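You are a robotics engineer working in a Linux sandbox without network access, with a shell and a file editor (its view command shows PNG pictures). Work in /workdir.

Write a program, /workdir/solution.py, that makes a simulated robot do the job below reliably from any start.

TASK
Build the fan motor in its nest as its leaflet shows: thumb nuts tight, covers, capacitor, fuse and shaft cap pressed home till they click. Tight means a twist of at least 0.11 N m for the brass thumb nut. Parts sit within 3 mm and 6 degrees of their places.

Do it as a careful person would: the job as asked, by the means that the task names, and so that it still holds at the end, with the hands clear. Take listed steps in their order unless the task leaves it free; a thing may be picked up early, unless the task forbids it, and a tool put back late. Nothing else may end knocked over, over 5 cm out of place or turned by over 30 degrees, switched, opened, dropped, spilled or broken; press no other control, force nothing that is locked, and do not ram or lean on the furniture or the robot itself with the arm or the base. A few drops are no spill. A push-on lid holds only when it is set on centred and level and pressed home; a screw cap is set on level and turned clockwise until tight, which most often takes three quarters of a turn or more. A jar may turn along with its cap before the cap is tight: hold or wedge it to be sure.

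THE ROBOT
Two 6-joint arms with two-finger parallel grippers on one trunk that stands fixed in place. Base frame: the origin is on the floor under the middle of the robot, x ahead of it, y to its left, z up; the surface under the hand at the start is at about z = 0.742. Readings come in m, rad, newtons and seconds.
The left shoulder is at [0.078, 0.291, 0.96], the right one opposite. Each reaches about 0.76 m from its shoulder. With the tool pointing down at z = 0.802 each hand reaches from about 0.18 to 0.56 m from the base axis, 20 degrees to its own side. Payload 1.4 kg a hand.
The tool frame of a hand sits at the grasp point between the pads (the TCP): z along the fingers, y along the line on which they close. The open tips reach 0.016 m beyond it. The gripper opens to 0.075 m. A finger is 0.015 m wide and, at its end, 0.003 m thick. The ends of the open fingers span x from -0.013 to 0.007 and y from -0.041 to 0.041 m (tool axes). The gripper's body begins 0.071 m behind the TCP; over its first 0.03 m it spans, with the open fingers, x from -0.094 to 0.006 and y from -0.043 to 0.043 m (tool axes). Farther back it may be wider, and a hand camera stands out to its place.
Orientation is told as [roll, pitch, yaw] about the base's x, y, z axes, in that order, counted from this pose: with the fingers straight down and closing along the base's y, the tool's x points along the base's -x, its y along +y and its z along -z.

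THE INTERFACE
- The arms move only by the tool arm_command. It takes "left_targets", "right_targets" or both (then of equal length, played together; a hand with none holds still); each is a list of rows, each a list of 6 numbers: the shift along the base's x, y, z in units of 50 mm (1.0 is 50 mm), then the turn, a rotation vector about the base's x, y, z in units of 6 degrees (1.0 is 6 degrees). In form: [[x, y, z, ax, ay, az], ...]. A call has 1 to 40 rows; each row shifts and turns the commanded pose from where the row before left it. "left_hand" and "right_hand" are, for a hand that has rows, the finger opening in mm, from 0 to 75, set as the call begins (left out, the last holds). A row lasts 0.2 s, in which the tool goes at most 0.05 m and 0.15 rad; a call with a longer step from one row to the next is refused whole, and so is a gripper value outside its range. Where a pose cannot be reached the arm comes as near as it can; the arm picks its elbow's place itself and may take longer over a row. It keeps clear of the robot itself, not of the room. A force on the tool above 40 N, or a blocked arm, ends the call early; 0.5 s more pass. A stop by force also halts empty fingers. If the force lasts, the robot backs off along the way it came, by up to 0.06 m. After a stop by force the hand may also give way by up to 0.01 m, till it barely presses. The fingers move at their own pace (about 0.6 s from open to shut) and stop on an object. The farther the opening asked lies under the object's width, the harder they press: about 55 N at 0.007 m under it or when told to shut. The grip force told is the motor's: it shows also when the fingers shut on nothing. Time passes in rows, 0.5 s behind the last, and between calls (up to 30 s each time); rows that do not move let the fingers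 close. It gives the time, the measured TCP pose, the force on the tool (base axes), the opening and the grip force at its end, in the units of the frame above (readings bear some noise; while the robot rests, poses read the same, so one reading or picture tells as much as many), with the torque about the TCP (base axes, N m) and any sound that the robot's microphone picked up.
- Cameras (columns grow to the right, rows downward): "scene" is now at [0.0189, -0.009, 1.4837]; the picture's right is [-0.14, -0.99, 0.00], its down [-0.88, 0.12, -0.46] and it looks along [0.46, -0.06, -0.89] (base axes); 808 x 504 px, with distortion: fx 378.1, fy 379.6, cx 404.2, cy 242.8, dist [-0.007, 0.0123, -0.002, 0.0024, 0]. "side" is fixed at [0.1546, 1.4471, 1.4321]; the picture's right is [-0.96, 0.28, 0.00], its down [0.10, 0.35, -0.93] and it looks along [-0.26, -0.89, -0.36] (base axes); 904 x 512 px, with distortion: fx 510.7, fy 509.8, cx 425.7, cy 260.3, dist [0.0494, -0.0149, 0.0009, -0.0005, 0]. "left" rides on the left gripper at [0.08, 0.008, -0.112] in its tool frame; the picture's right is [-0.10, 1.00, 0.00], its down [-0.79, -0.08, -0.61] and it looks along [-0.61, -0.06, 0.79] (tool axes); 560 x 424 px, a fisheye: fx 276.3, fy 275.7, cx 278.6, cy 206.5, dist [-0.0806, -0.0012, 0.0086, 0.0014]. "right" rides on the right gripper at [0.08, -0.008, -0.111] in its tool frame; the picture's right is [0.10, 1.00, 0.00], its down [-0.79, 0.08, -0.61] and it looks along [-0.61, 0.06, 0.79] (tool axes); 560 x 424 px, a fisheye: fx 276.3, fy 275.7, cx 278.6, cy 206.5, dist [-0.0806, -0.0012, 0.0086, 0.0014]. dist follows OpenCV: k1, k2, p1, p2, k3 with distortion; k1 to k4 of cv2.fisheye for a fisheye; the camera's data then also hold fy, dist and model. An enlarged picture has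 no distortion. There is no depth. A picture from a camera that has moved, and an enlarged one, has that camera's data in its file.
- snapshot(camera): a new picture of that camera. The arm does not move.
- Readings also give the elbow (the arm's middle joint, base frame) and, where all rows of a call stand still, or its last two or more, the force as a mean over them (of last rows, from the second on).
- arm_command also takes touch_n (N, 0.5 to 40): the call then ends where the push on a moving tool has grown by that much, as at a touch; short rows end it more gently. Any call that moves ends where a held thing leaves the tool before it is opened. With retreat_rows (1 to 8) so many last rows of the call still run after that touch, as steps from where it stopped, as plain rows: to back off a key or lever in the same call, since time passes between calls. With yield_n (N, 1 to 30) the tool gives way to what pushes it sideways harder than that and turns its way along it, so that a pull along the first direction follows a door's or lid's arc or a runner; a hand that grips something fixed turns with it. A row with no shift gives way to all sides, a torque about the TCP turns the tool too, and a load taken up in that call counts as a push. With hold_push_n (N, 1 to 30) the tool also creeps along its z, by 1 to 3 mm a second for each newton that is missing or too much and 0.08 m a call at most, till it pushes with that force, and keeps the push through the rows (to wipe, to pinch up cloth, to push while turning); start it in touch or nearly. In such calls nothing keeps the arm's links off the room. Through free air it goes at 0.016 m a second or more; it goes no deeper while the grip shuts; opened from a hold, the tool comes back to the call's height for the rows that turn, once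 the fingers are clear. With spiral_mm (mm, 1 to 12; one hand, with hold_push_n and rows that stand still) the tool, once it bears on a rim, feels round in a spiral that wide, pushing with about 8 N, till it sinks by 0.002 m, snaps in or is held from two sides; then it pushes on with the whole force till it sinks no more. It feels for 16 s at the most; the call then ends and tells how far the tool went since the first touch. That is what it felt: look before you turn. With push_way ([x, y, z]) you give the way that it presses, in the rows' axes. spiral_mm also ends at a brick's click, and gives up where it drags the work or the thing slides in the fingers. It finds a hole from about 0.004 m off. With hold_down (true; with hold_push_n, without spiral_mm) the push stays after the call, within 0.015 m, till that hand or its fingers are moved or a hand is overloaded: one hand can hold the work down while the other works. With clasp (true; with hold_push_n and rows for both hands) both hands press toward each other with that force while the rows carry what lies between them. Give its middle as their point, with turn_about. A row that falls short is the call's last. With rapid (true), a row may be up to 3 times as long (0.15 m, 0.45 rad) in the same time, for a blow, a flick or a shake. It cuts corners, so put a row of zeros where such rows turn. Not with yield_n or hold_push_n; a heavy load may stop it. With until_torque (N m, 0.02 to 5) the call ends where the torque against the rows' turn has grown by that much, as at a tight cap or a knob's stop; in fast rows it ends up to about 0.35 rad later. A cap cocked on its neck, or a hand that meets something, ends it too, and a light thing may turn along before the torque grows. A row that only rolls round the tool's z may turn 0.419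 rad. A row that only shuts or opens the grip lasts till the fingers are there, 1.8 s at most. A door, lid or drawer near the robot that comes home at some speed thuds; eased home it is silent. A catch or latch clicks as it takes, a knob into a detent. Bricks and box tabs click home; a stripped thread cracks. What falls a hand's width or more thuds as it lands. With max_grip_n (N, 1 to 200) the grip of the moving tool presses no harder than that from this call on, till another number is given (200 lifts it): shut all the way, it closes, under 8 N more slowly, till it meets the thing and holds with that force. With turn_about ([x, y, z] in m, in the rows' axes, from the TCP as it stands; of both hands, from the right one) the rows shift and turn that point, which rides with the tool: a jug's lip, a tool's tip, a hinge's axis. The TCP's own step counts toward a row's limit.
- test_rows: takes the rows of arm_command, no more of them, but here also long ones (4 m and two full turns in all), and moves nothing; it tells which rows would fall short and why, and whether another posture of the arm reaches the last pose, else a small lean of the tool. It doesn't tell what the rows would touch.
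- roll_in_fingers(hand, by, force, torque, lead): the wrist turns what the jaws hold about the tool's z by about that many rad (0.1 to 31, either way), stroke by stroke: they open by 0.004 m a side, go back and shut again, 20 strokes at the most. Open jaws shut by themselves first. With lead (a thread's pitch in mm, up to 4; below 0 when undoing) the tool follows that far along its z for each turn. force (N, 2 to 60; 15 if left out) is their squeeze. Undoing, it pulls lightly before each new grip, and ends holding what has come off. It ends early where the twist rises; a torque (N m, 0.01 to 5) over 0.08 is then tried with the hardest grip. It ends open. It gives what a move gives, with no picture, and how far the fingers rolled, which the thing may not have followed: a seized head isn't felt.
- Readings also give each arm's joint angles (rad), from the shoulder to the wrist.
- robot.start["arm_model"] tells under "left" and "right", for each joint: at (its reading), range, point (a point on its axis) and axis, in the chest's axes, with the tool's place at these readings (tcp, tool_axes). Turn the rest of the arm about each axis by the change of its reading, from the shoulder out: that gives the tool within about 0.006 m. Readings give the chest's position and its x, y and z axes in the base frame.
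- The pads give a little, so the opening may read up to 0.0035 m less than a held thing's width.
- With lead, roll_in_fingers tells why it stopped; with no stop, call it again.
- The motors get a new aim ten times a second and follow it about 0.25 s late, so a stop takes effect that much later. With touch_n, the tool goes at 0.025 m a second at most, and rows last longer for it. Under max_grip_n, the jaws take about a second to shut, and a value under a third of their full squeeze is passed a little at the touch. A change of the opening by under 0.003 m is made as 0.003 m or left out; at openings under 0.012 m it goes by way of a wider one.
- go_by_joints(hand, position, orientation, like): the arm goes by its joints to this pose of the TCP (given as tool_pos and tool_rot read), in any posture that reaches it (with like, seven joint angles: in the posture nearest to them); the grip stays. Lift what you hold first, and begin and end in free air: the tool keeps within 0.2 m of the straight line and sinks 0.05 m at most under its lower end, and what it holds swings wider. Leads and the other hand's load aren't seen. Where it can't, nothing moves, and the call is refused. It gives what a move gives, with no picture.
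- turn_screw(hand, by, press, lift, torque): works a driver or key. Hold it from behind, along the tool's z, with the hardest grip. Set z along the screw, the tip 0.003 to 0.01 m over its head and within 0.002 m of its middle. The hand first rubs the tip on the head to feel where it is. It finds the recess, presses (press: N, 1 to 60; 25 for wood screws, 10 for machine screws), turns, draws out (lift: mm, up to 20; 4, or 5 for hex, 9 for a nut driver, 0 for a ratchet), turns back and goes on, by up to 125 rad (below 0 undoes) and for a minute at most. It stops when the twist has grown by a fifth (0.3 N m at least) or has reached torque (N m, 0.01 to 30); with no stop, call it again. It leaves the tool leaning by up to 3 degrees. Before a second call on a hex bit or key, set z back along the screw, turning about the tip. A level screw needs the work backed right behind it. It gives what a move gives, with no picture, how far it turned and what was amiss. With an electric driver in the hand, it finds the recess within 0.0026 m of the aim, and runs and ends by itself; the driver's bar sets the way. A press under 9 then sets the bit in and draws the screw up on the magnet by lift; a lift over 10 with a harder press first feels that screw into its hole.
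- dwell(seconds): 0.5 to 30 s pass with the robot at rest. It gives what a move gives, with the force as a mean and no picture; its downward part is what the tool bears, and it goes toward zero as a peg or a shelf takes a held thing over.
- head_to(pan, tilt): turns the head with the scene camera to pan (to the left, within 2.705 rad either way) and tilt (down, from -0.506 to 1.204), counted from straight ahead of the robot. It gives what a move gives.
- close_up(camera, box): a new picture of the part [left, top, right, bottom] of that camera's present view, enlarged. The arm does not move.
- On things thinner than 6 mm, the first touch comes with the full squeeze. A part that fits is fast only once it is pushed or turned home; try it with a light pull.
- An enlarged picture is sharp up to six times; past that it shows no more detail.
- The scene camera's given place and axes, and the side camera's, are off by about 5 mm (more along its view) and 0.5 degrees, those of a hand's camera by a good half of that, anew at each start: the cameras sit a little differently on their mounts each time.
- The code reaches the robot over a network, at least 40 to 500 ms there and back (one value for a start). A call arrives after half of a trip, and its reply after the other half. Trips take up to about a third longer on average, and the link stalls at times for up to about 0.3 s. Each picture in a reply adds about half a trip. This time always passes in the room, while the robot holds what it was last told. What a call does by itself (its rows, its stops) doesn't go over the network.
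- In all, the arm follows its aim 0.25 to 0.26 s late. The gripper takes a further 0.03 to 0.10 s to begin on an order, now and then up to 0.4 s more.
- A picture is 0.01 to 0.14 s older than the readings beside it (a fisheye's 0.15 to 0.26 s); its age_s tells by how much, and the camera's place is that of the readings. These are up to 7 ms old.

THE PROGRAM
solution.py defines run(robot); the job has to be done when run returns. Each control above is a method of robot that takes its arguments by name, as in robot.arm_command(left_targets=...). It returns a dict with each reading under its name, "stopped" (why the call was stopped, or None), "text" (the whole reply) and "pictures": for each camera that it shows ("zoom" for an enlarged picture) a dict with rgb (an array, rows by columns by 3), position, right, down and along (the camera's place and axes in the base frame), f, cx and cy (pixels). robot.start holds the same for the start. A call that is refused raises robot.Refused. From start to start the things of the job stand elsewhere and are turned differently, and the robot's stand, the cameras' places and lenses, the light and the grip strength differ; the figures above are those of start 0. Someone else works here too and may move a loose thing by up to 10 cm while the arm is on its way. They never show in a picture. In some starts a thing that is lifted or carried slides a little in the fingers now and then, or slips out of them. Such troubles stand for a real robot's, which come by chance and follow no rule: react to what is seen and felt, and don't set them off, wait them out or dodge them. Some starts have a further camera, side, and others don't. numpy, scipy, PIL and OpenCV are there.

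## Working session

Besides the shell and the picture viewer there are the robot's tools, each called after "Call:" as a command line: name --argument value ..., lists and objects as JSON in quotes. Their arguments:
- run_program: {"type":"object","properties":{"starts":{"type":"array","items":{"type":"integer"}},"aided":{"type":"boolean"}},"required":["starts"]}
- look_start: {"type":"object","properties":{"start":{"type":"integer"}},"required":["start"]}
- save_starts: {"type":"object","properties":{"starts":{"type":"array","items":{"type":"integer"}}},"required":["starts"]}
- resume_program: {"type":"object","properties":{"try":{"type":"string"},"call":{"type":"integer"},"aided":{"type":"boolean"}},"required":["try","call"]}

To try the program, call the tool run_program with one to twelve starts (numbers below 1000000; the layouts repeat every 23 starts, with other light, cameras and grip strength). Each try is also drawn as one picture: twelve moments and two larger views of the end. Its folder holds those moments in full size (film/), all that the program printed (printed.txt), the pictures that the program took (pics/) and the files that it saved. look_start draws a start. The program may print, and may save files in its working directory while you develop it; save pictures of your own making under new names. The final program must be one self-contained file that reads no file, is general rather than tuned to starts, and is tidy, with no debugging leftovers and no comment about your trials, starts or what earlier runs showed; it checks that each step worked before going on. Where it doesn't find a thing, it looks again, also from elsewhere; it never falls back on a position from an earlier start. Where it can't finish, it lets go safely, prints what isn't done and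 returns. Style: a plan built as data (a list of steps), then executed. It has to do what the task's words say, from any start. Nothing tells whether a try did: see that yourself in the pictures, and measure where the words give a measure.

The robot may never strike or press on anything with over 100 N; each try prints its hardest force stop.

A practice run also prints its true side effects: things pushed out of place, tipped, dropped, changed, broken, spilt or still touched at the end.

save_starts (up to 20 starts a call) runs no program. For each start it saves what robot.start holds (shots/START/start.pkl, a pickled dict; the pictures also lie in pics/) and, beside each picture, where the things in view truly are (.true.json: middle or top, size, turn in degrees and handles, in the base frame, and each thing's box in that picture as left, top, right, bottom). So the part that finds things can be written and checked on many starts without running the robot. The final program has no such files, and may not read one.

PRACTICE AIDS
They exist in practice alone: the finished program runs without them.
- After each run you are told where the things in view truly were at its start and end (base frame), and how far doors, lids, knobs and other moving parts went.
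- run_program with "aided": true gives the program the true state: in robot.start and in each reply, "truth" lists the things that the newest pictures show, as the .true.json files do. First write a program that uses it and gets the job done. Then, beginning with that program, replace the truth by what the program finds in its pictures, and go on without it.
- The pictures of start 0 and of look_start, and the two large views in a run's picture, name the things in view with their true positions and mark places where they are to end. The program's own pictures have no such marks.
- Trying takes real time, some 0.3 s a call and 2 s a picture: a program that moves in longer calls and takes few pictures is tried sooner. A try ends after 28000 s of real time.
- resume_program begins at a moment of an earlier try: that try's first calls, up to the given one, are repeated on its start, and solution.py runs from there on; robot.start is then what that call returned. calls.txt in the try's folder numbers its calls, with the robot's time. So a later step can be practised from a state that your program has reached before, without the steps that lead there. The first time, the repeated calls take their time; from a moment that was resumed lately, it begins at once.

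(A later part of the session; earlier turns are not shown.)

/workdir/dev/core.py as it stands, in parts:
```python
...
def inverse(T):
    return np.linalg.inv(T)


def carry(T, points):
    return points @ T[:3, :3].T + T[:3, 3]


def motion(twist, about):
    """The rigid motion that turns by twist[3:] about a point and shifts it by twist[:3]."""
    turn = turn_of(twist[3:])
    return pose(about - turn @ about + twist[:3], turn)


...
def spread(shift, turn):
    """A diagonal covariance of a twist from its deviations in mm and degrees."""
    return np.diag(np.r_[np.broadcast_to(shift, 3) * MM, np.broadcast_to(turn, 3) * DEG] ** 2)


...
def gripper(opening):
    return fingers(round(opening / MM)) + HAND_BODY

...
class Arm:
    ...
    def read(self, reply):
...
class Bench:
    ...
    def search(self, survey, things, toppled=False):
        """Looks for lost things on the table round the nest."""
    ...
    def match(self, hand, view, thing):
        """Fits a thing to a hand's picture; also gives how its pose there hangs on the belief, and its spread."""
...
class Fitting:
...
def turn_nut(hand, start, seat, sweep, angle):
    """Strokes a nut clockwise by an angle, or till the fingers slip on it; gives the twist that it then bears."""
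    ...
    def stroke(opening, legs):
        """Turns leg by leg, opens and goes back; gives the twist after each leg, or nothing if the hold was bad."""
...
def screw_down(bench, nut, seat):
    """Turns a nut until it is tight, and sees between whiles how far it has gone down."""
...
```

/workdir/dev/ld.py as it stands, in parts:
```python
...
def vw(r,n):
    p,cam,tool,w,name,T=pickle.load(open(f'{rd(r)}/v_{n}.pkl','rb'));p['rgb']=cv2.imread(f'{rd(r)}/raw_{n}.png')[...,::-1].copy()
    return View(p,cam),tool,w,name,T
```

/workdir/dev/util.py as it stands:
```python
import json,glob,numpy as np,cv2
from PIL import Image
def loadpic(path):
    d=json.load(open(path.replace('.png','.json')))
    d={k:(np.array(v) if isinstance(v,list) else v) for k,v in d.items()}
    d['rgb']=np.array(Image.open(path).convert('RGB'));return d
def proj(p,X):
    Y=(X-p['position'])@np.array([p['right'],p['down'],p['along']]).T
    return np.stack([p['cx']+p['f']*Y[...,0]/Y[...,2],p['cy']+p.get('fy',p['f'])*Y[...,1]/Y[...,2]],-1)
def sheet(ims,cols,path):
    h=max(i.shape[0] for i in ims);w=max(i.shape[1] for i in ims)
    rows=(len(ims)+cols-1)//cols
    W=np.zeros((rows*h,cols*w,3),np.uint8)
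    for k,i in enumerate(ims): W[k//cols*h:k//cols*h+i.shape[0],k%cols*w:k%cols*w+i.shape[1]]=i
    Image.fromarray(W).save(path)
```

View /workdir/pics/a.png

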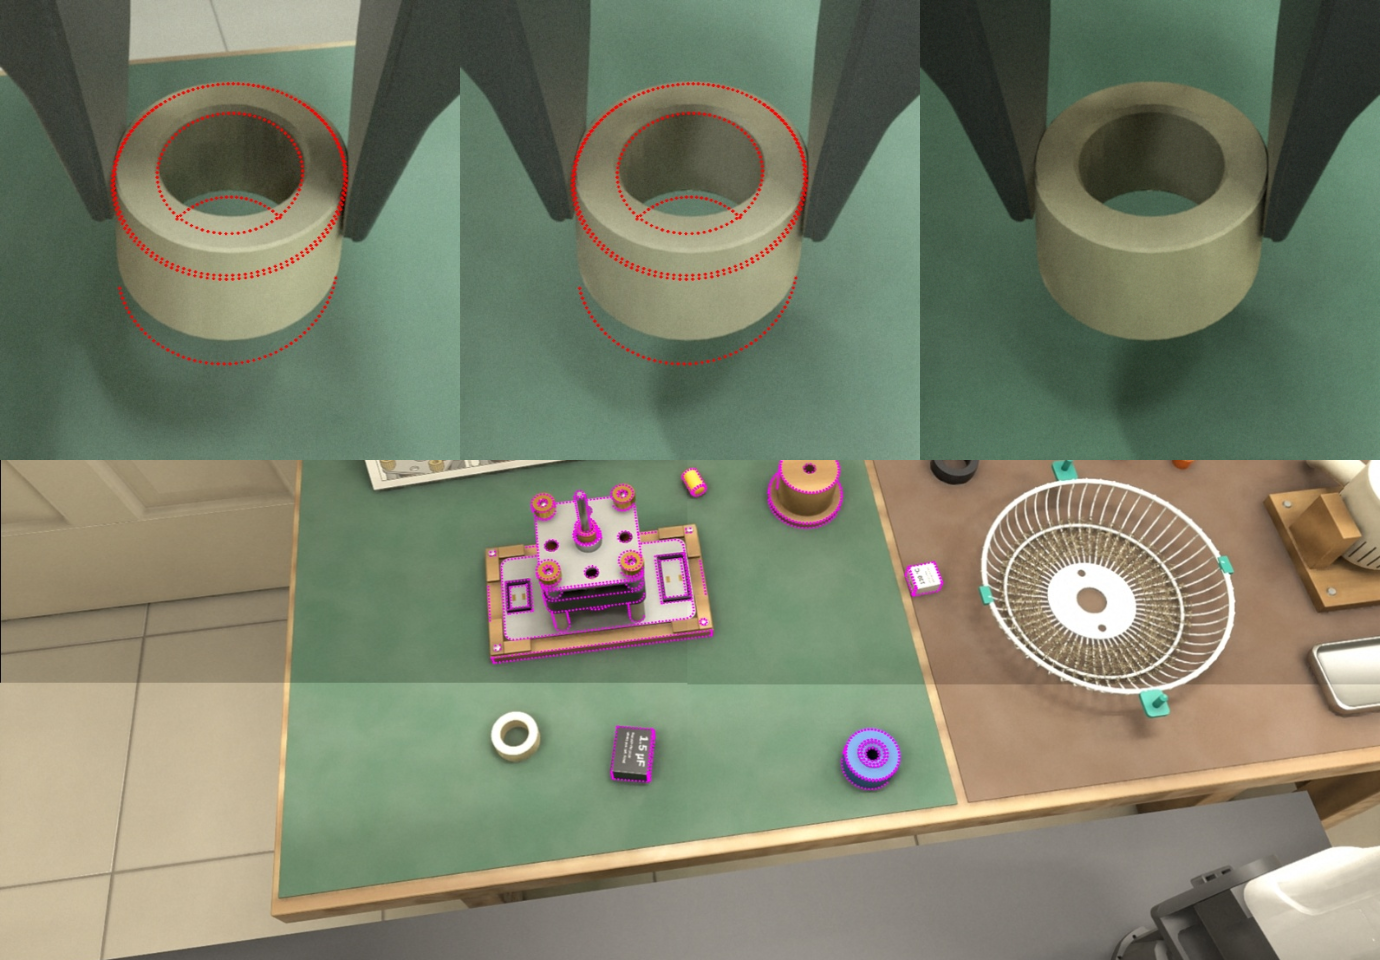

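```bash
cd /workdir; cat src/30_vision.py src/35_survey.py; cat dev/ld.py dev/p1.py
```

```text
# ---------------------------------------------------------------- fitting solids to a picture

def camera_of(picture):
    axes = np.array([picture["right"], picture["down"], picture["along"]]).T
    return pose(picture["position"], Rotation.from_matrix(axes).as_matrix())


class View:
    """An enlarged picture and the pose of its camera. Bodies are pairs of solids and a pose."""

    TONES = np.array([[0.33, 0.34, 0.33], [0.9, -0.9, 0.0], [0.35, 0.35, -0.7]], np.float32)
    RIM = 48

    def __init__(self, picture, camera):
        self.rgb, self.f = picture["rgb"], picture["f"]
        self.centre = np.array([picture["cx"], picture["cy"]])
        self.size = np.array(self.rgb.shape[1::-1])
        self.camera = camera
        self.tones = cv2.GaussianBlur(self.rgb.astype(np.float32), (0, 0), 1.0) @ self.TONES.T
        self.responses = {}

    @property
    def eye(self):
        return self.camera[:3, 3]

    def depth(self, points):
        return (points - self.eye) @ self.camera[:3, 2]

    def project(self, points):
        local = (points - self.eye) @ self.camera[:3, :3]
        return self.centre + self.f * local[..., :2] / np.maximum(local[..., 2:], 1e-3)

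    def holds(self, pixels, margin=0):
        return ((pixels > margin) & (pixels < self.size - 1 - margin)).all(-1)

    def onto_level(self, pixels, z):
        rays = np.concatenate([(pixels - self.centre) / self.f, np.ones_like(pixels[..., :1])], -1)
        rays = rays @ self.camera[:3, :3].T
        return self.eye + rays * (z - self.eye[2]) / rays[..., 2:]

    @staticmethod
    def sample(image, pixels):
        grid = pixels.astype(np.float32).reshape(len(pixels), -1, 2)
        out = cv2.remap(image, grid, None, cv2.INTER_LINEAR, borderMode=cv2.BORDER_REPLICATE)
        return out.reshape(pixels.shape[:-1] + image.shape[2:])

    def visible(self, points, bodies, slack=0.9 * MM):
        seen = self.holds(self.project(points), 4)
        for solids, T in bodies:
            back = inverse(T)
            eye, local = carry(back, self.eye), carry(back, points)
            for solid in solids:
                seen[seen] = ~solid.hides(eye, local[seen], slack)
        return seen

    def silhouette(self, bodies):
        mask = np.zeros(self.rgb.shape[:2], np.uint8)
        for solids, T in bodies:
            for solid in solids:
                corners = carry(T, solid.corners)
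                corners = corners[self.depth(corners) > 0.01]
                if len(corners) > 2:
                    cv2.fillConvexPoly(mask, cv2.convexHull(self.project(corners).round().astype(np.int32)), 1)
        return mask

    def marked(self, kind, T):
        """How much more than a plain face the kind's marks stand out from its colour, if it has this pose."""
        places, normals = (np.array(column, float) for column in zip(*kind.marks))
        places, normals = carry(T, places * MM), normals @ T[:3, :3].T
        facing = (normals * unit(self.eye - places)).sum(1)
        if facing.max() < 0.15:
            return 0.0
        own = np.median(self.sample(self.tones, self.project(carry(T, kind.skin * 0.7 + kind.middle * 0.3)))[:, 0])
        seen = self.sample(self.tones, self.project(places[facing > 0.15]))[:, 0]
        return (np.sqrt(np.mean(((seen - own) / (own + 20)) ** 2)) - 0.3) * facing.max()

    def edges(self, bodies, others=(), gap=7):
        """Points and tangents of the visible edges of the bodies, some `gap` pixels apart."""
        points, tangents = [np.zeros((0, 3))], [np.zeros((0, 3))]
        for solids, T in bodies:
            eye = carry(inverse(T), self.eye)
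            for solid in solids:
                step = gap * max(np.linalg.norm(solid.middle - eye), 0.05) / self.f
                p, t = solid.edges(eye, step)
                points.append(carry(T, p))
                tangents.append(t @ T[:3, :3].T)
        points, tangents = np.vstack(points), np.vstack(tangents)
        seen = self.visible(points, [*bodies, *others])
        return points[seen], tangents[seen]

    def normals(self, points, tangents):
        pixels = self.project(points)
        along = unit(self.project(points + 1e-4 * tangents) - pixels)
        return pixels, along @ np.array([[0, 1], [-1, 0]])

    def crossings(self, pixels, normals, reach):
        """Offsets and weights of the picture's edges along each normal."""
        steps = np.arange(-reach - 2, reach + 3)
        along = normals @ np.array([[0, -1], [1, 0]])
        grid = (pixels[:, None, None] + steps[None, :, None, None] * normals[:, None, None]
                + np.array([-2.5, 0, 2.5])[None, None, :, None] * along[:, None, None])
        strip = self.sample(self.tones, grid)
        profile = strip.mean(2)
        slope = np.linalg.norm(profile[:, 2:] - profile[:, :-2], axis=-1) / 2
        sideways = np.linalg.norm(strip[:, 2:-2, 2] - strip[:, 2:-2, 0], axis=-1) / 5
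        left, mid, right = slope[:, :-2], slope[:, 1:-1], slope[:, 2:]
        peak = (mid > left) & (mid >= right)
        offsets = steps[2:-2] + np.where(peak, (right - left) / np.maximum(2 * (2 * mid - left - right), 1e-6), 0)
        weights = peak * mid ** 2 / (mid ** 2 + 3.0 ** 2 + (3 * sideways) ** 2) * (mid / (mid + 6)) ** 0.5
        return offsets, weights

    def response(self, shrink):
        """Edge strength in eight directions on a picture shrunk by a whole factor."""
        if shrink not in self.responses:
            w, h = self.size // shrink
            small = cv2.resize(self.tones[:h * shrink, :w * shrink], (w, h), interpolation=cv2.INTER_AREA)
            dx, dy = (cv2.Sobel(small, cv2.CV_32F, k, 1 - k) / 8 for k in (1, 0))
            xx, xy, yy = (dx * dx).sum(-1), (dx * dy).sum(-1), (dy * dy).sum(-1)
            c, s = np.cos(np.arange(8) * np.pi / 8), np.sin(np.arange(8) * np.pi / 8)
            maps = [(a * a * xx + 2 * a * b * xy + b * b * yy) / (xx + yy + 16) for a, b in zip(c, s)]
            maps = [(m ** 3).astype(np.float32) for m in maps]
            self.responses[shrink] = [np.pad(m - 0.7 * cv2.blur(m, (9, 9)), self.RIM) for m in maps]
        return self.responses[shrink]

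    def shifts(self, bodies, others, about, prior, reach, count=3):
        """The best few twists, pure shifts within reach, that lay the edges on the picture's; with scores."""
        points, tangents = self.edges(bodies, others, 8)
        if len(points) < 8:
            return [(0.0, np.zeros(6))]
        scale = np.median(self.depth(points)) / self.f
        shrink = int(np.clip(round(reach / scale / 16), 1, 5))
        r = min(int(reach / scale / shrink) + 1, self.RIM - 1)
        pixels, normals = self.normals(points, tangents)
        maps = self.response(shrink)
        bins = np.round(heading(normals.T) / (np.pi / 8)).astype(int) % 8
        score = np.zeros((2 * r + 1, 2 * r + 1), np.float32)
        for (u, v), b in zip(((pixels + 0.5) / shrink).astype(int) + self.RIM - r, bins):
            score += maps[b][v:v + 2 * r + 1, u:u + 2 * r + 1]
        rows, cols = np.nonzero(score == cv2.dilate(score, np.ones((5, 5))))
        order = np.argsort(-score[rows, cols])[:count]
        ray = (about - self.eye) / self.depth(about)
        across = self.camera[:3, :2] - np.outer(self.camera[:3, 2], ray @ self.camera[:3, :2])
        blend = prior[:3, :3] @ across @ np.linalg.inv(across.T @ prior[:3, :3] @ across) * scale * shrink
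        return [(score[v, u] / len(points) ** 0.7, np.r_[blend @ [u - r, v - r], 0, 0, 0])
                for v, u in zip(rows[order], cols[order]) if score[v, u] >= min(0.6 * score.max(), score.max())]

    def settle(self, bodies, others, about, prior, twist, widths):
        """Draws the bodies' edges onto the picture's, from a twist, with ever narrower windows."""
        information = np.linalg.inv(prior)
        for width in widths:
            start = motion(twist, about)
            points, tangents = self.edges([(s, start @ T) for s, T in bodies], others)
            if len(points) < 8:
                return Fit(np.eye(4), about, np.zeros((6, 6)), 0.0, 0)
            pixels, normals = self.normals(points, tangents)
            offsets, weights = self.crossings(pixels, normals, int(3 * width) + 2)
            local = (points - self.eye) @ self.camera[:3, :3]
            pull = np.c_[normals, -(normals * local[:, :2]).sum(1) / local[:, 2]] * self.f / local[:, 2:]
            pull = pull @ self.camera[:3, :3].T
            rates = np.c_[pull, np.cross(points - about - twist[:3], pull)]
            step = np.zeros(6)
            for _ in range(5):
                match = weights * np.exp(-0.5 * ((offsets - (rates @ step)[:, None]) / width) ** 2)
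                total = match.sum(1)
                trust = total / (total + 0.15) * min(1, 60 / len(points)) ** 0.5 / max(width, 1) ** 2
                aim = (match * offsets).sum(1) / np.maximum(total, 1e-9)
                gain = rates.T @ (rates * trust[:, None])
                step = np.linalg.solve(gain + information, rates.T @ (trust * aim) - information @ twist)
            twist = twist_of(motion(step, about + twist[:3]) @ start, about)
        return Fit(motion(twist, about), about, gain, float(np.minimum(total / 0.5, 1).mean()), len(points))

    def fit(self, bodies, others, about, prior, search=0.0):
        """The rigid motion, with covariance `prior` about a point, that fits the bodies to the picture."""
        starts = [np.zeros(6)]
        if search:
            ray, scored = unit(about - self.eye), []
            for way in (np.r_[ray, 0, 0, 0], np.r_[0, 0, 0, ray]):
                step = 1.3 * prior @ way / np.sqrt(way @ prior @ way)
                starts += [step, -step]
            for start in starts:
                tried = [(solids, motion(start, about) @ T) for solids, T in bodies]
                scored += [(score, start + shift)
                           for score, shift in self.shifts(tried, others, about + start[:3], prior, search, 2)]
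            starts = [start for _, start in sorted(scored, key=lambda one: -one[0])[:3]]
        fits = [self.settle(bodies, others, about, prior, start, (6, 4, 2.5, 1.6, 1.1)) for start in starts]
        return max(fits, key=lambda fit: fit.support * fit.count ** 0.3)


@dataclass
class Fit:
    motion: np.ndarray
    about: np.ndarray
    gain: np.ndarray
    support: float
    count: int



# ---------------------------------------------------------------- finding things

def stitch(pictures):
    """One picture from enlarged parts of the same view."""
    f = pictures[0]["f"]
    centres = [np.array([p["cx"], p["cy"]]) * f / p["f"] for p in pictures]
    centre = np.max(centres, 0)
    size = np.max([centre - c + np.array(p["rgb"].shape[1::-1]) * f / p["f"] for p, c in zip(pictures, centres)], 0)
    rgb = np.zeros((int(size[1]) - 1, int(size[0]) - 1, 3), np.uint8)
    for p, c in zip(pictures, centres):
        cv2.warpAffine(p["rgb"], np.c_[np.eye(2) * f / p["f"], centre - c], rgb.shape[1::-1], rgb,
                       cv2.INTER_LINEAR, cv2.BORDER_TRANSPARENT)
    return dict(pictures[0], rgb=rgb, cx=centre[0], cy=centre[1])


def white_balance(rgb):
    """The gains that give the green work mat its plain colour."""
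    pixels = rgb[::3, ::3].reshape(-1, 3).astype(np.float32)
    green = pixels[(pixels[:, 1] > 1.1 * pixels[:, 0]) & (pixels[:, 1] > 1.1 * pixels[:, 2]) & (pixels[:, 1] > 40)]
    return np.float32(MAT) / np.median(green, 0) if len(green) > 200 else np.ones(3, np.float32)


def shades(rgb):
    """Two measures of hue and a weak one of brightness."""
    log = np.log(np.float32(rgb) + 8)
    return np.stack([log[..., 0] - log[..., 1], log[..., 2] - log[..., 1], log[..., 1] * 0.5], -1)


@dataclass(eq=False)
class Sighting:
    kind: Kind
    pose: np.ndarray
    score: float

    @property
    def middle(self):
        return carry(self.pose, self.kind.bulk.middle)

    def meets(self, other):
        """Whether the other's middle lies within this one's bulk, as seen from above."""
        local = carry(inverse(self.pose), np.r_[other.middle[:2], self.middle[2]])
        return (self.kind.bulk.planes @ np.r_[local, 1]).max() < 5 * MM


class Survey:
    """A view laid out flat on the table, and the search for things in it."""

    CELL = 2 * MM

    def __init__(self, view, gains):
        self.view, self.gains = view, gains
        self.shade = shades(cv2.GaussianBlur(view.rgb, (0, 0), 0.8) * gains)
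        x, y = np.meshgrid(np.arange(0.1, 0.95, self.CELL), np.arange(-0.8, 0.8, self.CELL), indexing="ij")
        self.cells = np.stack([x, y, np.full_like(x, TABLE_Z)], -1)
        self.pixels = view.project(self.cells)
        self.seen = view.holds(self.pixels, 2) & (view.depth(self.cells) > 0.02)
        self.flat = self.flatten(self.shade)
        self.mat = self.likeness(self.flat, GREEN, BROWN) * self.seen

    def likeness(self, shade, *colours):
        """How well, from 0 to 1, each shade lies in the range of one of the colours, overexposed or not."""
        best, white = 0, 255 * self.gains
        glaring = [np.minimum(np.outer((0.8, 1.05), bright), white) for _, bright in colours if (bright > white).any()]
        for colour in (*colours, *glaring):
            dark, bright = shades(colour)
            along = np.clip((shade[..., 2:] - dark[2]) / max(bright[2] - dark[2], 1e-3), 0, 1)
            width = 0.06 + 0.1 * np.linalg.norm(dark[:2])
            best = np.maximum(best, np.exp(-0.5 * ((shade - dark - along * (bright - dark)) ** 2).sum(-1) / width ** 2))
        return best

    def flatten(self, image):
        return self.view.sample(image, self.pixels)

    def blur(self, image, width):
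        size = (2 * round(width / self.CELL) + 1,) * 2
        return cv2.blur(cv2.blur(cv2.blur(np.float32(image), size), size), size).clip(0)

    def blobs(self, kind, area, count):
        """The pixels where the kind's colours gather most, within an area of the flat map."""
        radius = kind.bulk.half.mean()
        masks = [self.likeness(self.flat, colour) * area for colour in kind.colours]
        score = np.prod([self.blur(m, radius * 0.9) for m in masks], 0) ** (1 / len(masks))
        if kind is not NEST:
            around = self.blur(np.minimum(self.mat * 2, 1), radius * 0.6 + 0.02)
            score = (score - 0.5 * self.blur(np.max(masks, 0), radius * 2) / len(masks) ** 2) * around ** 2
        size = 2 * int(radius / self.CELL) + 1
        rows, cols = np.nonzero((score == cv2.dilate(score, np.ones((size, size)))) & (score > 0.005))
        order = np.argsort(-score[rows, cols])[:count]
        return self.pixels[rows[order], cols[order]]

    def plausible(self, kind, T, others):
        """How much the picture has the kind's colours inside its outline, and the mat round it."""
        inside, covered = self.view.silhouette([(kind.solids, T)]), self.view.silhouette(others)
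        u, v, w, h = cv2.boundingRect(inside)
        box = np.s_[max(v - 12, 0):v + h + 12, max(u - 12, 0):u + w + 12]
        shade, inside, free = self.shade[box], inside[box], covered[box] == 0
        rim = (cv2.dilate(inside, np.ones((15, 15))) > cv2.dilate(inside, np.ones((5, 5)))) & free
        inside = (inside > 0) & free
        if inside.sum() < 30 or rim.sum() < 30:
            return 0.0
        own, mat = self.likeness(shade, *kind.colours), self.likeness(shade, GREEN, BROWN)
        return min(1, own[inside].mean() / 0.55) * min(1, mat[rim].mean() / 0.35) * (1 - 0.6 * own[rim].mean())

    def examine(self, kind, pixel, others, attitudes):
        """The best fit of the kind near a pixel, standing or lying and at any turn."""
        view, guesses, reach = self.view, [], 0.007 + 0.6 * kind.bulk.half.min()
        for lying in attitudes:
            level = carry(kind.resting((0, 0), 0, lying), kind.bulk.middle)[2]
            place = view.onto_level(pixel, level)
            prior = spread((10, 10, 0.3), (0.2, 0.2, 8))
            if lying and kind.height > 0.1:
                prior = spread((10, 10, 2), 9)
            period = 2 * np.pi / (max(kind.turns, 1) if not lying else 1 if len(kind.solids) > 1 else 2)
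            step = np.clip(0.005 / kind.radius, 5 * DEG, 15 * DEG)
            yaws = np.arange(0, period, step) if lying or kind.turns else [0.0]
            tries = []
            for yaw in yaws:
                T = kind.resting(place, yaw, lying)
                score, twist = view.shifts([(kind.solids, T)], others, place, prior, reach, 1)[0]
                tries.append((score, moved(T, twist[:3]), prior))
            guesses += sorted(tries, key=lambda one: -one[0])[:3]
        sightings = []
        for _, T, prior in guesses:
            fit = view.fit([(kind.solids, T)], others, carry(T, kind.bulk.middle), prior)
            T = fit.motion @ T
            sightings.append(Sighting(kind, T, fit.support ** 2 * self.plausible(kind, T, others)))
        best = max(sightings, key=lambda one: one.score)
        if kind.marks and best.score > 0.1:
            best.pose = self.right_way_round(kind, best.pose, others)
        return best

    def right_way_round(self, kind, T, others):
        """Of the ways in which a marked thing could lie within the same outline, the one its marks show."""
        middle = carry(T, kind.middle)
        ways = 4 if abs(kind.height / 2 - kind.bulk.half[1]) < 2 * MM else 2
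        T = max((motion(np.r_[0, 0, 0, UP * 2 * np.pi * k / ways], middle) @ T for k in range(ways)),
                key=lambda one: self.view.marked(kind, one))
        return self.view.fit([(kind.solids, T)], others, middle, spread((3, 3, 0.3), (0.2, 0.2, 4))).motion @ T

    def leaflet(self, nest):
        """The pose of the leaflet behind the nest: its foot runs along x, and it leans toward y."""
        paper = self.blur(self.likeness(self.flat, PAPER) * self.seen, 3 * MM)
        facing = spin(2, 0 if nest[0, 1] > 0 else np.pi)

        def step(T, along):
            cells = [(carry(T, np.c_[along, np.full((len(along), 2), (y, 0))]) - self.cells[0, 0]) / self.CELL
                     for y in (8 * MM, -8 * MM)]
            behind, before = (self.view.sample(paper, c[:, 1::-1]) for c in cells)
            return behind - before

        feet = (nest @ pose(turn=facing) @ pose((0, back, 0), spin(2, turn * DEG))
                for back in np.arange(0.07, 0.35, 0.004) for turn in range(-15, 16, 2))
        foot = max(feet, key=lambda T: step(T, np.linspace(-0.12, 0.2, 30)).sum())
        along = np.arange(-0.45, 0.45, 0.005)
        return foot @ pose((along[np.argmax(np.convolve(step(foot, along), np.ones(85), "same"))], 0, 0))

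    def find(self, wanted, others, area, toppled=False):
        """Sightings for a list of kinds, the surest first; no two take up the same room."""
        area = area & self.seen & (self.flatten(self.view.silhouette(others)) == 0)
        sightings = []
        for kind in dict.fromkeys(wanted):
            attitudes = [lying for lying in (0, 1) if toppled or (kind.lies if lying else kind.stands)]
            sightings += [self.examine(kind, pixel, others, attitudes)
                          for pixel in self.blobs(kind, area, wanted.count(kind) + 4)]
        found, wanted = [], list(wanted)
        for one in sorted(sightings, key=lambda one: -one.score):
            apart = not any(one.meets(other) or other.meets(one) for other in found)
            if one.score > (0.4 if toppled else 0.15) and one.kind in wanted and apart:
                found.append(one)
                wanted.remove(one.kind)
        return found
import sys,os,glob;sys.path.insert(0,'/workdir/dev')
os.makedirs('/tmp/ld',exist_ok=True);os.chdir('/tmp/ld')
from harness import *
from util import sheet
def rd(r): return glob.glob(f'/workdir/runs/{r}*')[0]
def st(r,n): s=load(glob.glob(f'{rd(r)}/state_*_{n}.pkl')[0]);return G.B,s
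def vw(r,n):
    p,cam,tool,w,name,T=pickle.load(open(f'{rd(r)}/v_{n}.pkl','rb'));p['rgb']=cv2.imread(f'{rd(r)}/raw_{n}.png')[...,::-1].copy()
    return View(p,cam),tool,w,name,T
from c2 import *
import time,os
NAMES=['fuse','capacitor','bush','felt ring','black cover','spacer','stator','rotor','spacer','shield','nut','nut','nut','nut','bush','felt ring','blue cover','shaft cap']
class Fake:
    def __init__(s,n):
        s.start=pickle.load(open(f'/workdir/shots/{n}/start.pkl','rb'));s.k=-1
        d=glob.glob(f'/workdir/runs/009_start{n}/data.pkl')
        s.tiles=pickle.load(open(d[0],'rb'))['tiles'] if d else [loadpic(f) for f in sorted(glob.glob(f'/workdir/runs/004_start{n}/pics/*zoom.png'))]
    def close_up(s,camera,box): s.k+=1;return {'pictures':{'zoom':s.tiles[s.k%4]}}
def bench(n):
    B=Bench(Fake(n),NAMES);B.survey();return B
if __name__=='__main__':
  ims=[]
  for n in map(int,sys.argv[1:]):
    t0=time.time();B=bench(n);TR=truth(n);out=[];V=B.overview().view
    for t in B.things[1:]:
        if t.lost:out.append(t.name+' LOST');continue
        c=carry(B.pose(t),t.kind.middle);d=[np.linalg.norm(c-x['centre']) for x in TR if NM.get(x['name'],x['name'])==t.name]
        if d and min(d)>.02:out.append(t.name+' off %.0f'%(min(d)*1e3))
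        if (B.pose(t)[2,2]<.5) and not t.kind.lies:out.append(t.name+' lying')
    print(n,out,len(B.clutter),'%.1fs'%(time.time()-t0))
    bs=B.bodies(B.present());im=draw(V,bs,(),1,gap=4)
    for P,c in((carry(B.leaflet,LEAFLET_FACE[::7]),(0,0,255)),(B.clutter[:len(B.clutter)//2]*[1,1,0]+[0,0,.742],(255,0,0))):
        for u in V.project(P):cv2.circle(im,tuple(u.astype(int)),1,c,-1)
    for t in B.present():
        if t.kind.marks:cv2.circle(im,tuple(V.project(carry(B.pose(t),UP*t.kind.height*1.2)).astype(int)),4,(0,255,255),-1)
    for p in free_spots(B,B.things[1],8):cv2.circle(im,tuple(V.project(p).astype(int)),8,(255,255,0),2)
    ims.append(crop(V,im,bs,1,pad=70,size=850))
  sheet(ims[:2],2,'/workdir/pics/a.png')
```

```bash
cd /workdir; cat > /tmp/f1.py <<'E'
exec(open('/workdir/dev/ld.py').read())
from builtins import print
K=KINDS['felt ring']
for r,n in (('030',1021),('030',1024)):
    V,tool,w,name,T=vw(r,n);print(w)
    about=carry(T,K.middle);across=np.r_[(inverse(tool)@T)[1,:3],0]
    for sy in (.86,.89,.92):
        row=[]
        for sx in (.94,.97,1,1.03,1.06):
            S=np.diag([sx,sx,1,1])+np.outer(across,across)*(sy-sx)
            f=V.fit([(K.solids,T@S)],[(gripper(w)[:3],tool)],about,spread((4,4,4),(4,4,4)),.01)
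            row.append('%.2f(%s)'%(f.support,np.round((inverse(tool)@f.motion@T@np.r_[K.middle,1])[:3]*1e3,0)))
        print(sy,*row)
    print(carry(inverse(tool),about)*1e3)
E
python /tmp/f1.py
```

```text
0.031
0.86 0.66([ 3. -0. 15.]) 0.64([ 2. -0. 16.]) 0.55([ 1. -0. 17.]) 0.47([ 1. -0. 18.]) 0.44([ 1. -0. 18.])
0.89 0.55([ 1. -0. 18.]) 0.64([ 1. -0. 18.]) 0.68([ 0.  0. 19.]) 0.66([-1.  0. 20.]) 0.57([-1.  0. 21.])
0.92 0.46([-1.  0. 21.]) 0.51([-1.  0. 21.]) 0.57([-1.  0. 21.]) 0.67([-2.  0. 22.]) 0.70([-2.  0. 23.])
[ 2.6  0.  17.9]
0.031
0.86 0.65([ 3. -0. 15.]) 0.64([ 2. -0. 16.]) 0.57([ 1. -0. 17.]) 0.48([ 1. -0. 18.]) 0.44([ 1. -0. 18.])
0.89 0.56([ 1. -0. 18.]) 0.65([ 1. -0. 18.]) 0.68([ 0.  0. 19.]) 0.67([-1.  0. 20.]) 0.59([-1.  0. 21.])
0.92 0.49([-1.  0. 21.]) 0.52([-1.  0. 21.]) 0.58([-1.  0. 21.]) 0.67([-2.  0. 22.]) 0.69([-2.  0. 23.])
[ 2.6  0.  17.9]
```

```bash
cd /workdir; ls -l --time-style=full-iso runs/030_start0/core_used.py runs/030_start0/log.txt runs/030_start0/film.png | cut -c30-; ls runs/030_start0/pics | wc -l; cat src/60_planner.py
```

```text
930 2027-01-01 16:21:51.921754063 +0000 runs/030_start0/core_used.py
214 1970-01-01 00:00:00.000000000 +0000 runs/030_start0/film.png
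804 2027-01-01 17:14:52.098200330 +0000 runs/030_start0/log.txt
238


# ---------------------------------------------------------------- choosing grasps

@dataclass
class Grasps:
    """Tool poses in a thing's frame. Those of one family hold it alike, by its symmetry."""
    tools: np.ndarray
    family: np.ndarray
    width: np.ndarray
    cost: np.ndarray


@functools.lru_cache(None)
def grasps_of(kind):
    rows = []
    for step, lean, (rank, hold) in itertools.product(range(24), range(-33, 34), enumerate(kind.holds)):
        if kind.jaws[0] != kind.jaws[1] and step % 6:
            continue
        turn = spin(1, -lean * 4 * DEG) @ DOWN
        tips = (FINGERTIPS - PAD) @ turn.T
        beyond = max(0, (tips[:, 0] * np.sign(lean)).max() - kind.bulk.half[step // 6 % 2] + 2.5 * MM)
        place = np.array([-np.sign(lean) * beyond, 0, hold * MM - tips[:, 2].min()]) - turn @ PAD
        family = (step % (24 // kind.turns if kind.turns else 1) * 67 + lean + 33) * len(kind.holds) + rank
        rows.append((pose(turn=spin(2, step * 15 * DEG)) @ pose(place, turn), family,
                     kind.jaws[1 - step // 6 % 2] * MM, 0.4 * rank))
    return Grasps(*(np.array(column) for column in zip(*rows)))


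class Station:
    """A resting pose of a thing, and for one hand the cost of each grasp there.

    The costs are first those of reach and posture; room for the hand is checked only when asked.
    """

    def __init__(self, hand, kind, T, grasps, rise, spare, obstacles, cost=0.0):
        self.hand, self.kind, self.pose, self.grasps = hand, kind, T, grasps
        self.rise, self.spare, self.obstacles = rise, spare, obstacles
        tools = T @ grasps.tools
        pitch = np.arctan2(-tools[:, 2, 0], -tools[:, 2, 2])
        self.index = np.nonzero((np.abs(tools[:, 2, 1]) < 0.2) & (pitch > -46 * DEG) & (pitch < 85 * DEG))[0]
        self.tools, pitch = tools[self.index], pitch[self.index]
        lowest = (self.tools[:, 2, :3] @ np.vstack([s.corners for s in gripper(0.04)]).T).min(1) + self.tools[:, 2, 3]
        ends = np.array([self.tools, pose(UP * rise) @ self.tools])
        slack = hand.slack(hand.joints(ends)).min(0)
        self.cost = (cost + grasps.cost[self.index] + ((pitch - 12 * DEG) / (35 * DEG)) ** 2
                     + 2 * np.clip(1 - slack / 0.35, 0, 1) ** 2 + 0.1 * (hand.joints(self.tools)[:, 4:] ** 2).sum(1))
        self.cost[~hand.reaches(ends).all(0) | (lowest < TABLE_Z)] = np.inf
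        self.checked = np.zeros(len(self.index), bool)
        self.tally()

    def tally(self):
        self.best = np.full(self.grasps.family.max() + 1, np.inf)
        np.minimum.at(self.best, self.grasps.family[self.index], self.cost)

    def choice(self, family):
        return np.argmin(np.where(self.grasps.family[self.index] == family, self.cost, np.inf))

    def opening(self, k):
        return min(0.075, self.grasps.width[self.index[k]] + self.spare)

    def check(self, k, least=0.7 * MM):
        """Adds the cost of a tight spot to a grasp; tells whether that had been done before."""
        if self.checked[k]:
            return True
        own = carry(self.pose, self.kind.skin)
        obstacles = np.r_[self.obstacles, np.c_[own, np.zeros(len(own))]]
        gap = 0.01
        for rise in (0, self.rise):
            if gap > least:
                gap = min(gap, clearance(gripper(self.opening(k)), moved(self.tools[k], UP * rise), obstacles, 0.006))
        self.cost[k] += 3 * max(0, 1 - gap / (4 * MM)) ** 2 if gap > least else np.inf
        self.checked[k] = True
        self.tally()
        return False


@dataclass
class Carry:
    """One hand takes a thing by a grasp and sets it down, in the end with the tool at `tool`."""
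    hand: Hand
    grasp: np.ndarray
    width: float
    opening: float
    goal: np.ndarray
    tool: np.ndarray
    final: bool
    cost: float


def cheapest_carry(starts, goals, stops=(), most=1):
    """The first carry of the cheapest way from a start to a goal, in up to `most` carries by way of stops.

    Starts, goals and stops are lists of places, each a list of one Station for each hand.
    """
    places = [*starts, *stops, *goals]
    is_stop = np.array([0] * len(starts) + [1] * len(stops) + [0] * len(goals), bool)
    table = np.array([np.concatenate([station.best for station in place]) for place in places])
    families = len(places[0][0].best)
    while True:
        reached = np.r_[np.zeros(len(starts)), np.full(len(places) - len(starts), np.inf)]
        trail, ends = [], []
        for _ in range(most):
            taken = reached[:, None] + table
            source = taken.argmin(0)
            set_down = taken.min(0) + table + 2.5
            trail.append((source, set_down.argmin(1)))
            ends.append(set_down.min(1)[-len(goals):])
            reached = np.where(is_stop, set_down.min(1), np.inf)
        count, goal = np.unravel_index(np.argmin(ends), np.shape(ends))
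        cost = ends[count][goal]
        if not np.isfinite(cost):
            return None
        place, settled = len(places) - len(goals) + goal, True
        for source, column in trail[count::-1]:
            hand, family = divmod(column[place], families)
            pair = []
            for index in (place, source[column[place]]):
                station = places[index][hand]
                pair.append((station, station.choice(family)))
                settled &= station.check(pair[-1][1])
                table[index, hand * families:(hand + 1) * families] = station.best
            place = index
        if settled:
            (to, j), (start, i) = pair
            return Carry(start.hand, start.grasps.tools[start.index[i]], start.grasps.width[start.index[i]],
                         start.opening(i), to.pose, to.tools[j], count == 0, cost)


def free_spots(bench, thing, count):
    """Roomy places on the mat, well apart, to set a thing down for a new grasp."""
    others = bench.obstacles([thing])[::3]
    spots, room = bench.free[:, :3], bench.free[:, 3]
    room = np.minimum(room, cKDTree(others[:, :2]).query(spots[:, :2])[0])
    reach = np.min([np.linalg.norm(spots[:, :2] - hand.base[:2], axis=1) for hand in bench.hands], 0)
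    merit = np.minimum(room, 0.07) - 0.15 * np.abs(reach - 0.38)
    away = np.linalg.norm(spots - bench.pose(bench.nest)[:3, 3], axis=1)
    merit[(room < thing.kind.radius * 0.8 + 0.015) | (away > 0.36)] = -np.inf
    chosen = []
    while len(chosen) < count and np.isfinite(merit.max()):
        chosen.append(spots[merit.argmax()])
        merit[np.linalg.norm(spots - chosen[-1], axis=1) < 0.07] = -np.inf
    return chosen


def resting_places(bench, thing, lying):
    """Poses on the mat in which a thing can be set down; lying ones too if asked."""
    kind, places = thing.kind, []
    for spot in free_spots(bench, thing, 8):
        if kind is not KINDS["rotor"]:
            yaws = np.arange(0, 2 * np.pi / kind.turns, 15 * DEG) if kind.turns else [0]
            places += [kind.resting(spot, yaw, False) for yaw in yaws]
        if lying:
            places += [kind.resting(spot, yaw, True) for yaw in np.arange(0, 2 * np.pi, 20 * DEG)]
    return places


def plan_carry(bench, thing, goals):
    """How to begin bringing a thing to one of its goals: poses, each with the way down to it and a cost."""
    kind, T, grasps = thing.kind, bench.pose(thing), grasps_of(thing.kind)
    obstacles = bench.obstacles([thing])
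    if kind.reversible and T[2, 2] < 0:
        T = bench.belief.values[thing] = T @ pose(UP * kind.height, spin(0, np.pi))
    if abs(T[2, 2]) < 0.7 and not kind.turns:
        T = bench.belief.values[thing] = T @ pose(turn=spin(2, np.arctan2(-T[2, 1], -T[2, 0])))

    def place(T, rise, spare, cost=0.0):
        return [Station(hand, kind, T, grasps, rise, spare, obstacles, cost) for hand in bench.hands]

    starts = [place(T, 0.035, 14 * MM), place(T, 0.035, 8 * MM, 1.0)]
    ends = [place(goal, rise, 7 * MM, cost) for goal, rise, cost in goals]
    direct = cheapest_carry(starts, ends)
    if direct and direct.cost < 6:
        return direct
    stops = [place(rest, 0.035, 14 * MM) for rest in resting_places(bench, thing, T[2, 2] < 0.7)]
    return cheapest_carry(starts, ends, stops, 4)


def plan_held(bench, thing, goals=()):
    """Where a thing can go as it now sits in the fingers: to one of its goals, or else onto the mat."""
    hand, kind, obstacles = thing.holder, thing.kind, bench.obstacles()
    count = kind.turns or 24
    tools = np.array([pose(turn=spin(2, 2 * np.pi * k / count)) for k in range(count)]) @ inverse(bench.belief[thing])
    grasps = Grasps(tools, np.zeros(count, int), np.full(count, hand.width + MM), np.zeros(count))
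    mat = ((rest, 0.035, 3.0 * (rest[2, 2] < 0.7)) for rest in resting_places(bench, thing, True))
    for places, final in ((goals, True), (mat, False)):
        stations = [Station(hand, kind, T, grasps, rise, 6 * MM, obstacles, cost) for T, rise, cost in places]
        while stations and np.isfinite((best := min(stations, key=lambda one: one.best[0])).best[0]):
            k = best.choice(0)
            if best.check(k, -1.5 * MM):
                return Carry(hand, tools[0], grasps.width[0], best.opening(k), best.tools[k] @ bench.belief[thing],
                             best.tools[k], final, best.best[0])
    raise Trouble(f"there is no place to put the {thing.name}")
```

```bash
cd /workdir; python - <<'E'
import glob,os,re
for run in ('030','017','014'):
  d=glob.glob(f'runs/{run}*')[0]
  T={}
  for l in open(d+'/log.txt'):
    m=re.match(r'(\d+) (\d+)s',l)
    if m:T[int(m[1])]=int(m[2])
  L=sorted((int(re.search(r'look_(\d+)',f)[1]),os.path.getmtime(f)) for f in glob.glob(d+'/look_*.jpg'))
  p=L[0];k0=0
  for k,(n,t) in enumerate(L):
    if n-p[0]>=45 or k==len(L)-1:
        print(run,p[0],n,'pics',k-k0,'sim',T[n]-T[p[0]],'real %.0f'%(t-p[1]));p=(n,t);k0=k
E
nproc; uptime; head -5 runs/030_start0/calls.txt; sed -n 20,30p runs/030_start0/calls.txt | cut -c1-150
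```

```text
030 345 390 pics 4 sim 98 real 183
030 390 493 pics 16 sim 263 real 419
030 493 565 pics 2 sim 161 real 319
030 565 654 pics 15 sim 223 real 347
030 654 774 pics 4 sim 279 real 582
030 774 822 pics 6 sim 84 real 132
030 822 922 pics 9 sim 309 real 646
030 922 967 pics 27 sim 79 real 210
030 967 1012 pics 21 sim 77 real 281
030 1012 1025 pics 5 sim 22 real 26
017 141 186 pics 20 sim 93 real 106
017 186 234 pics 22 sim 98 real 157
017 234 245 pics 4 sim 30 real 23
014 47 94 pics 14 sim 108 real 103
014 94 140 pics 10 sim 129 real 118
014 140 168 pics 9 sim 54 real 56
2
 17:19:20 up 14:16,  0 users,  load average: 0.05, 0.03, 0.00
1 3.0 s arm_command
2 6.3 s arm_command
3 6.4 s close_up
4 6.5 s close_up
5 6.6 s close_up
20 55.1 s arm_command
21 56.1 s arm_command
22 57.7 s arm_command
23 61.8 s arm_command
24 61.9 s close_up
25 68.8 s arm_command
26 68.8 s close_up
27 69.2 s close_up
28 72.8 s arm_command
29 72.9 s close_up
30 73.1 s close_up
```

```bash
cd /workdir; python - <<'E'
import re
for l in open('runs/030_start0/log.txt'):
    if 'STEP' in l and 'screw' in l:print('\n',l.strip())
    m=re.search(r'(stroke.settle|screw_down.settle|turn_nut.stroke) (\d+) tcp \[(.*?)\]',l)
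    if m and int(m[2])>1:
        z=float(m[3].split()[2])
        if z<865:print({'s':'','t':'/'}[m[1][0]]+'%.0f'%(z-849),end=' ' )
E
```

```text
 343 806s ==== STEP 21 screw the thumb nut tight
1 /3 -0 -1 /0 1 /2 -2 3 0 
 419 964s ==== STEP 15 screw the thumb nut tight
-0 /-1 4 /4 4 /4 0 /-1 1 /1 -1 /-1 2 /2 -2 /-2 1 /-0 -1 /-1 3 /3 -2 /-3 -2 /-2 3 /3 -2 /-2 -2 /-2 5 /5 6 0 /0 0 /-0 -3 /-3 -3 /-3 3 /2 -3 /-3 -0 /-0 -2 /-2 2 /3 2 /1 1 /0 -2 2 2 
 588 1381s ==== STEP 17 screw the thumb nut tight
4 /4 7 -2 /-1 4 /4 -0 /-0 1 /1 4 /4 1 /0 4 /5 4 /4 0 /0 -1 /-1 1 /1 -1 /-1 3 /3 6 1 /3 3 /3 -0 /-0 3 /3 4 /4 0 /0 6 1 /2 -1 /-1 3 /3 3 /3 -1 /-1 5 /4 1 /2 5 /4 2 /2 1 /0 2 /1 3 /3 -0 /-0 2 /1 -1 /-1 1 /2 2 6 2 -1 /-0 -1 /-0 -1 5 3 
 835 1946s ==== STEP 19 screw the thumb nut tight
0 /-1 2 /2 0 /0 0 /0 -1 /-1 0 /-0 -1 /-2 -0 /-0 1 /-0 -0 /-1 -2 /-2 2 /1 -0 /1 1 /1 2 -0 0 
```

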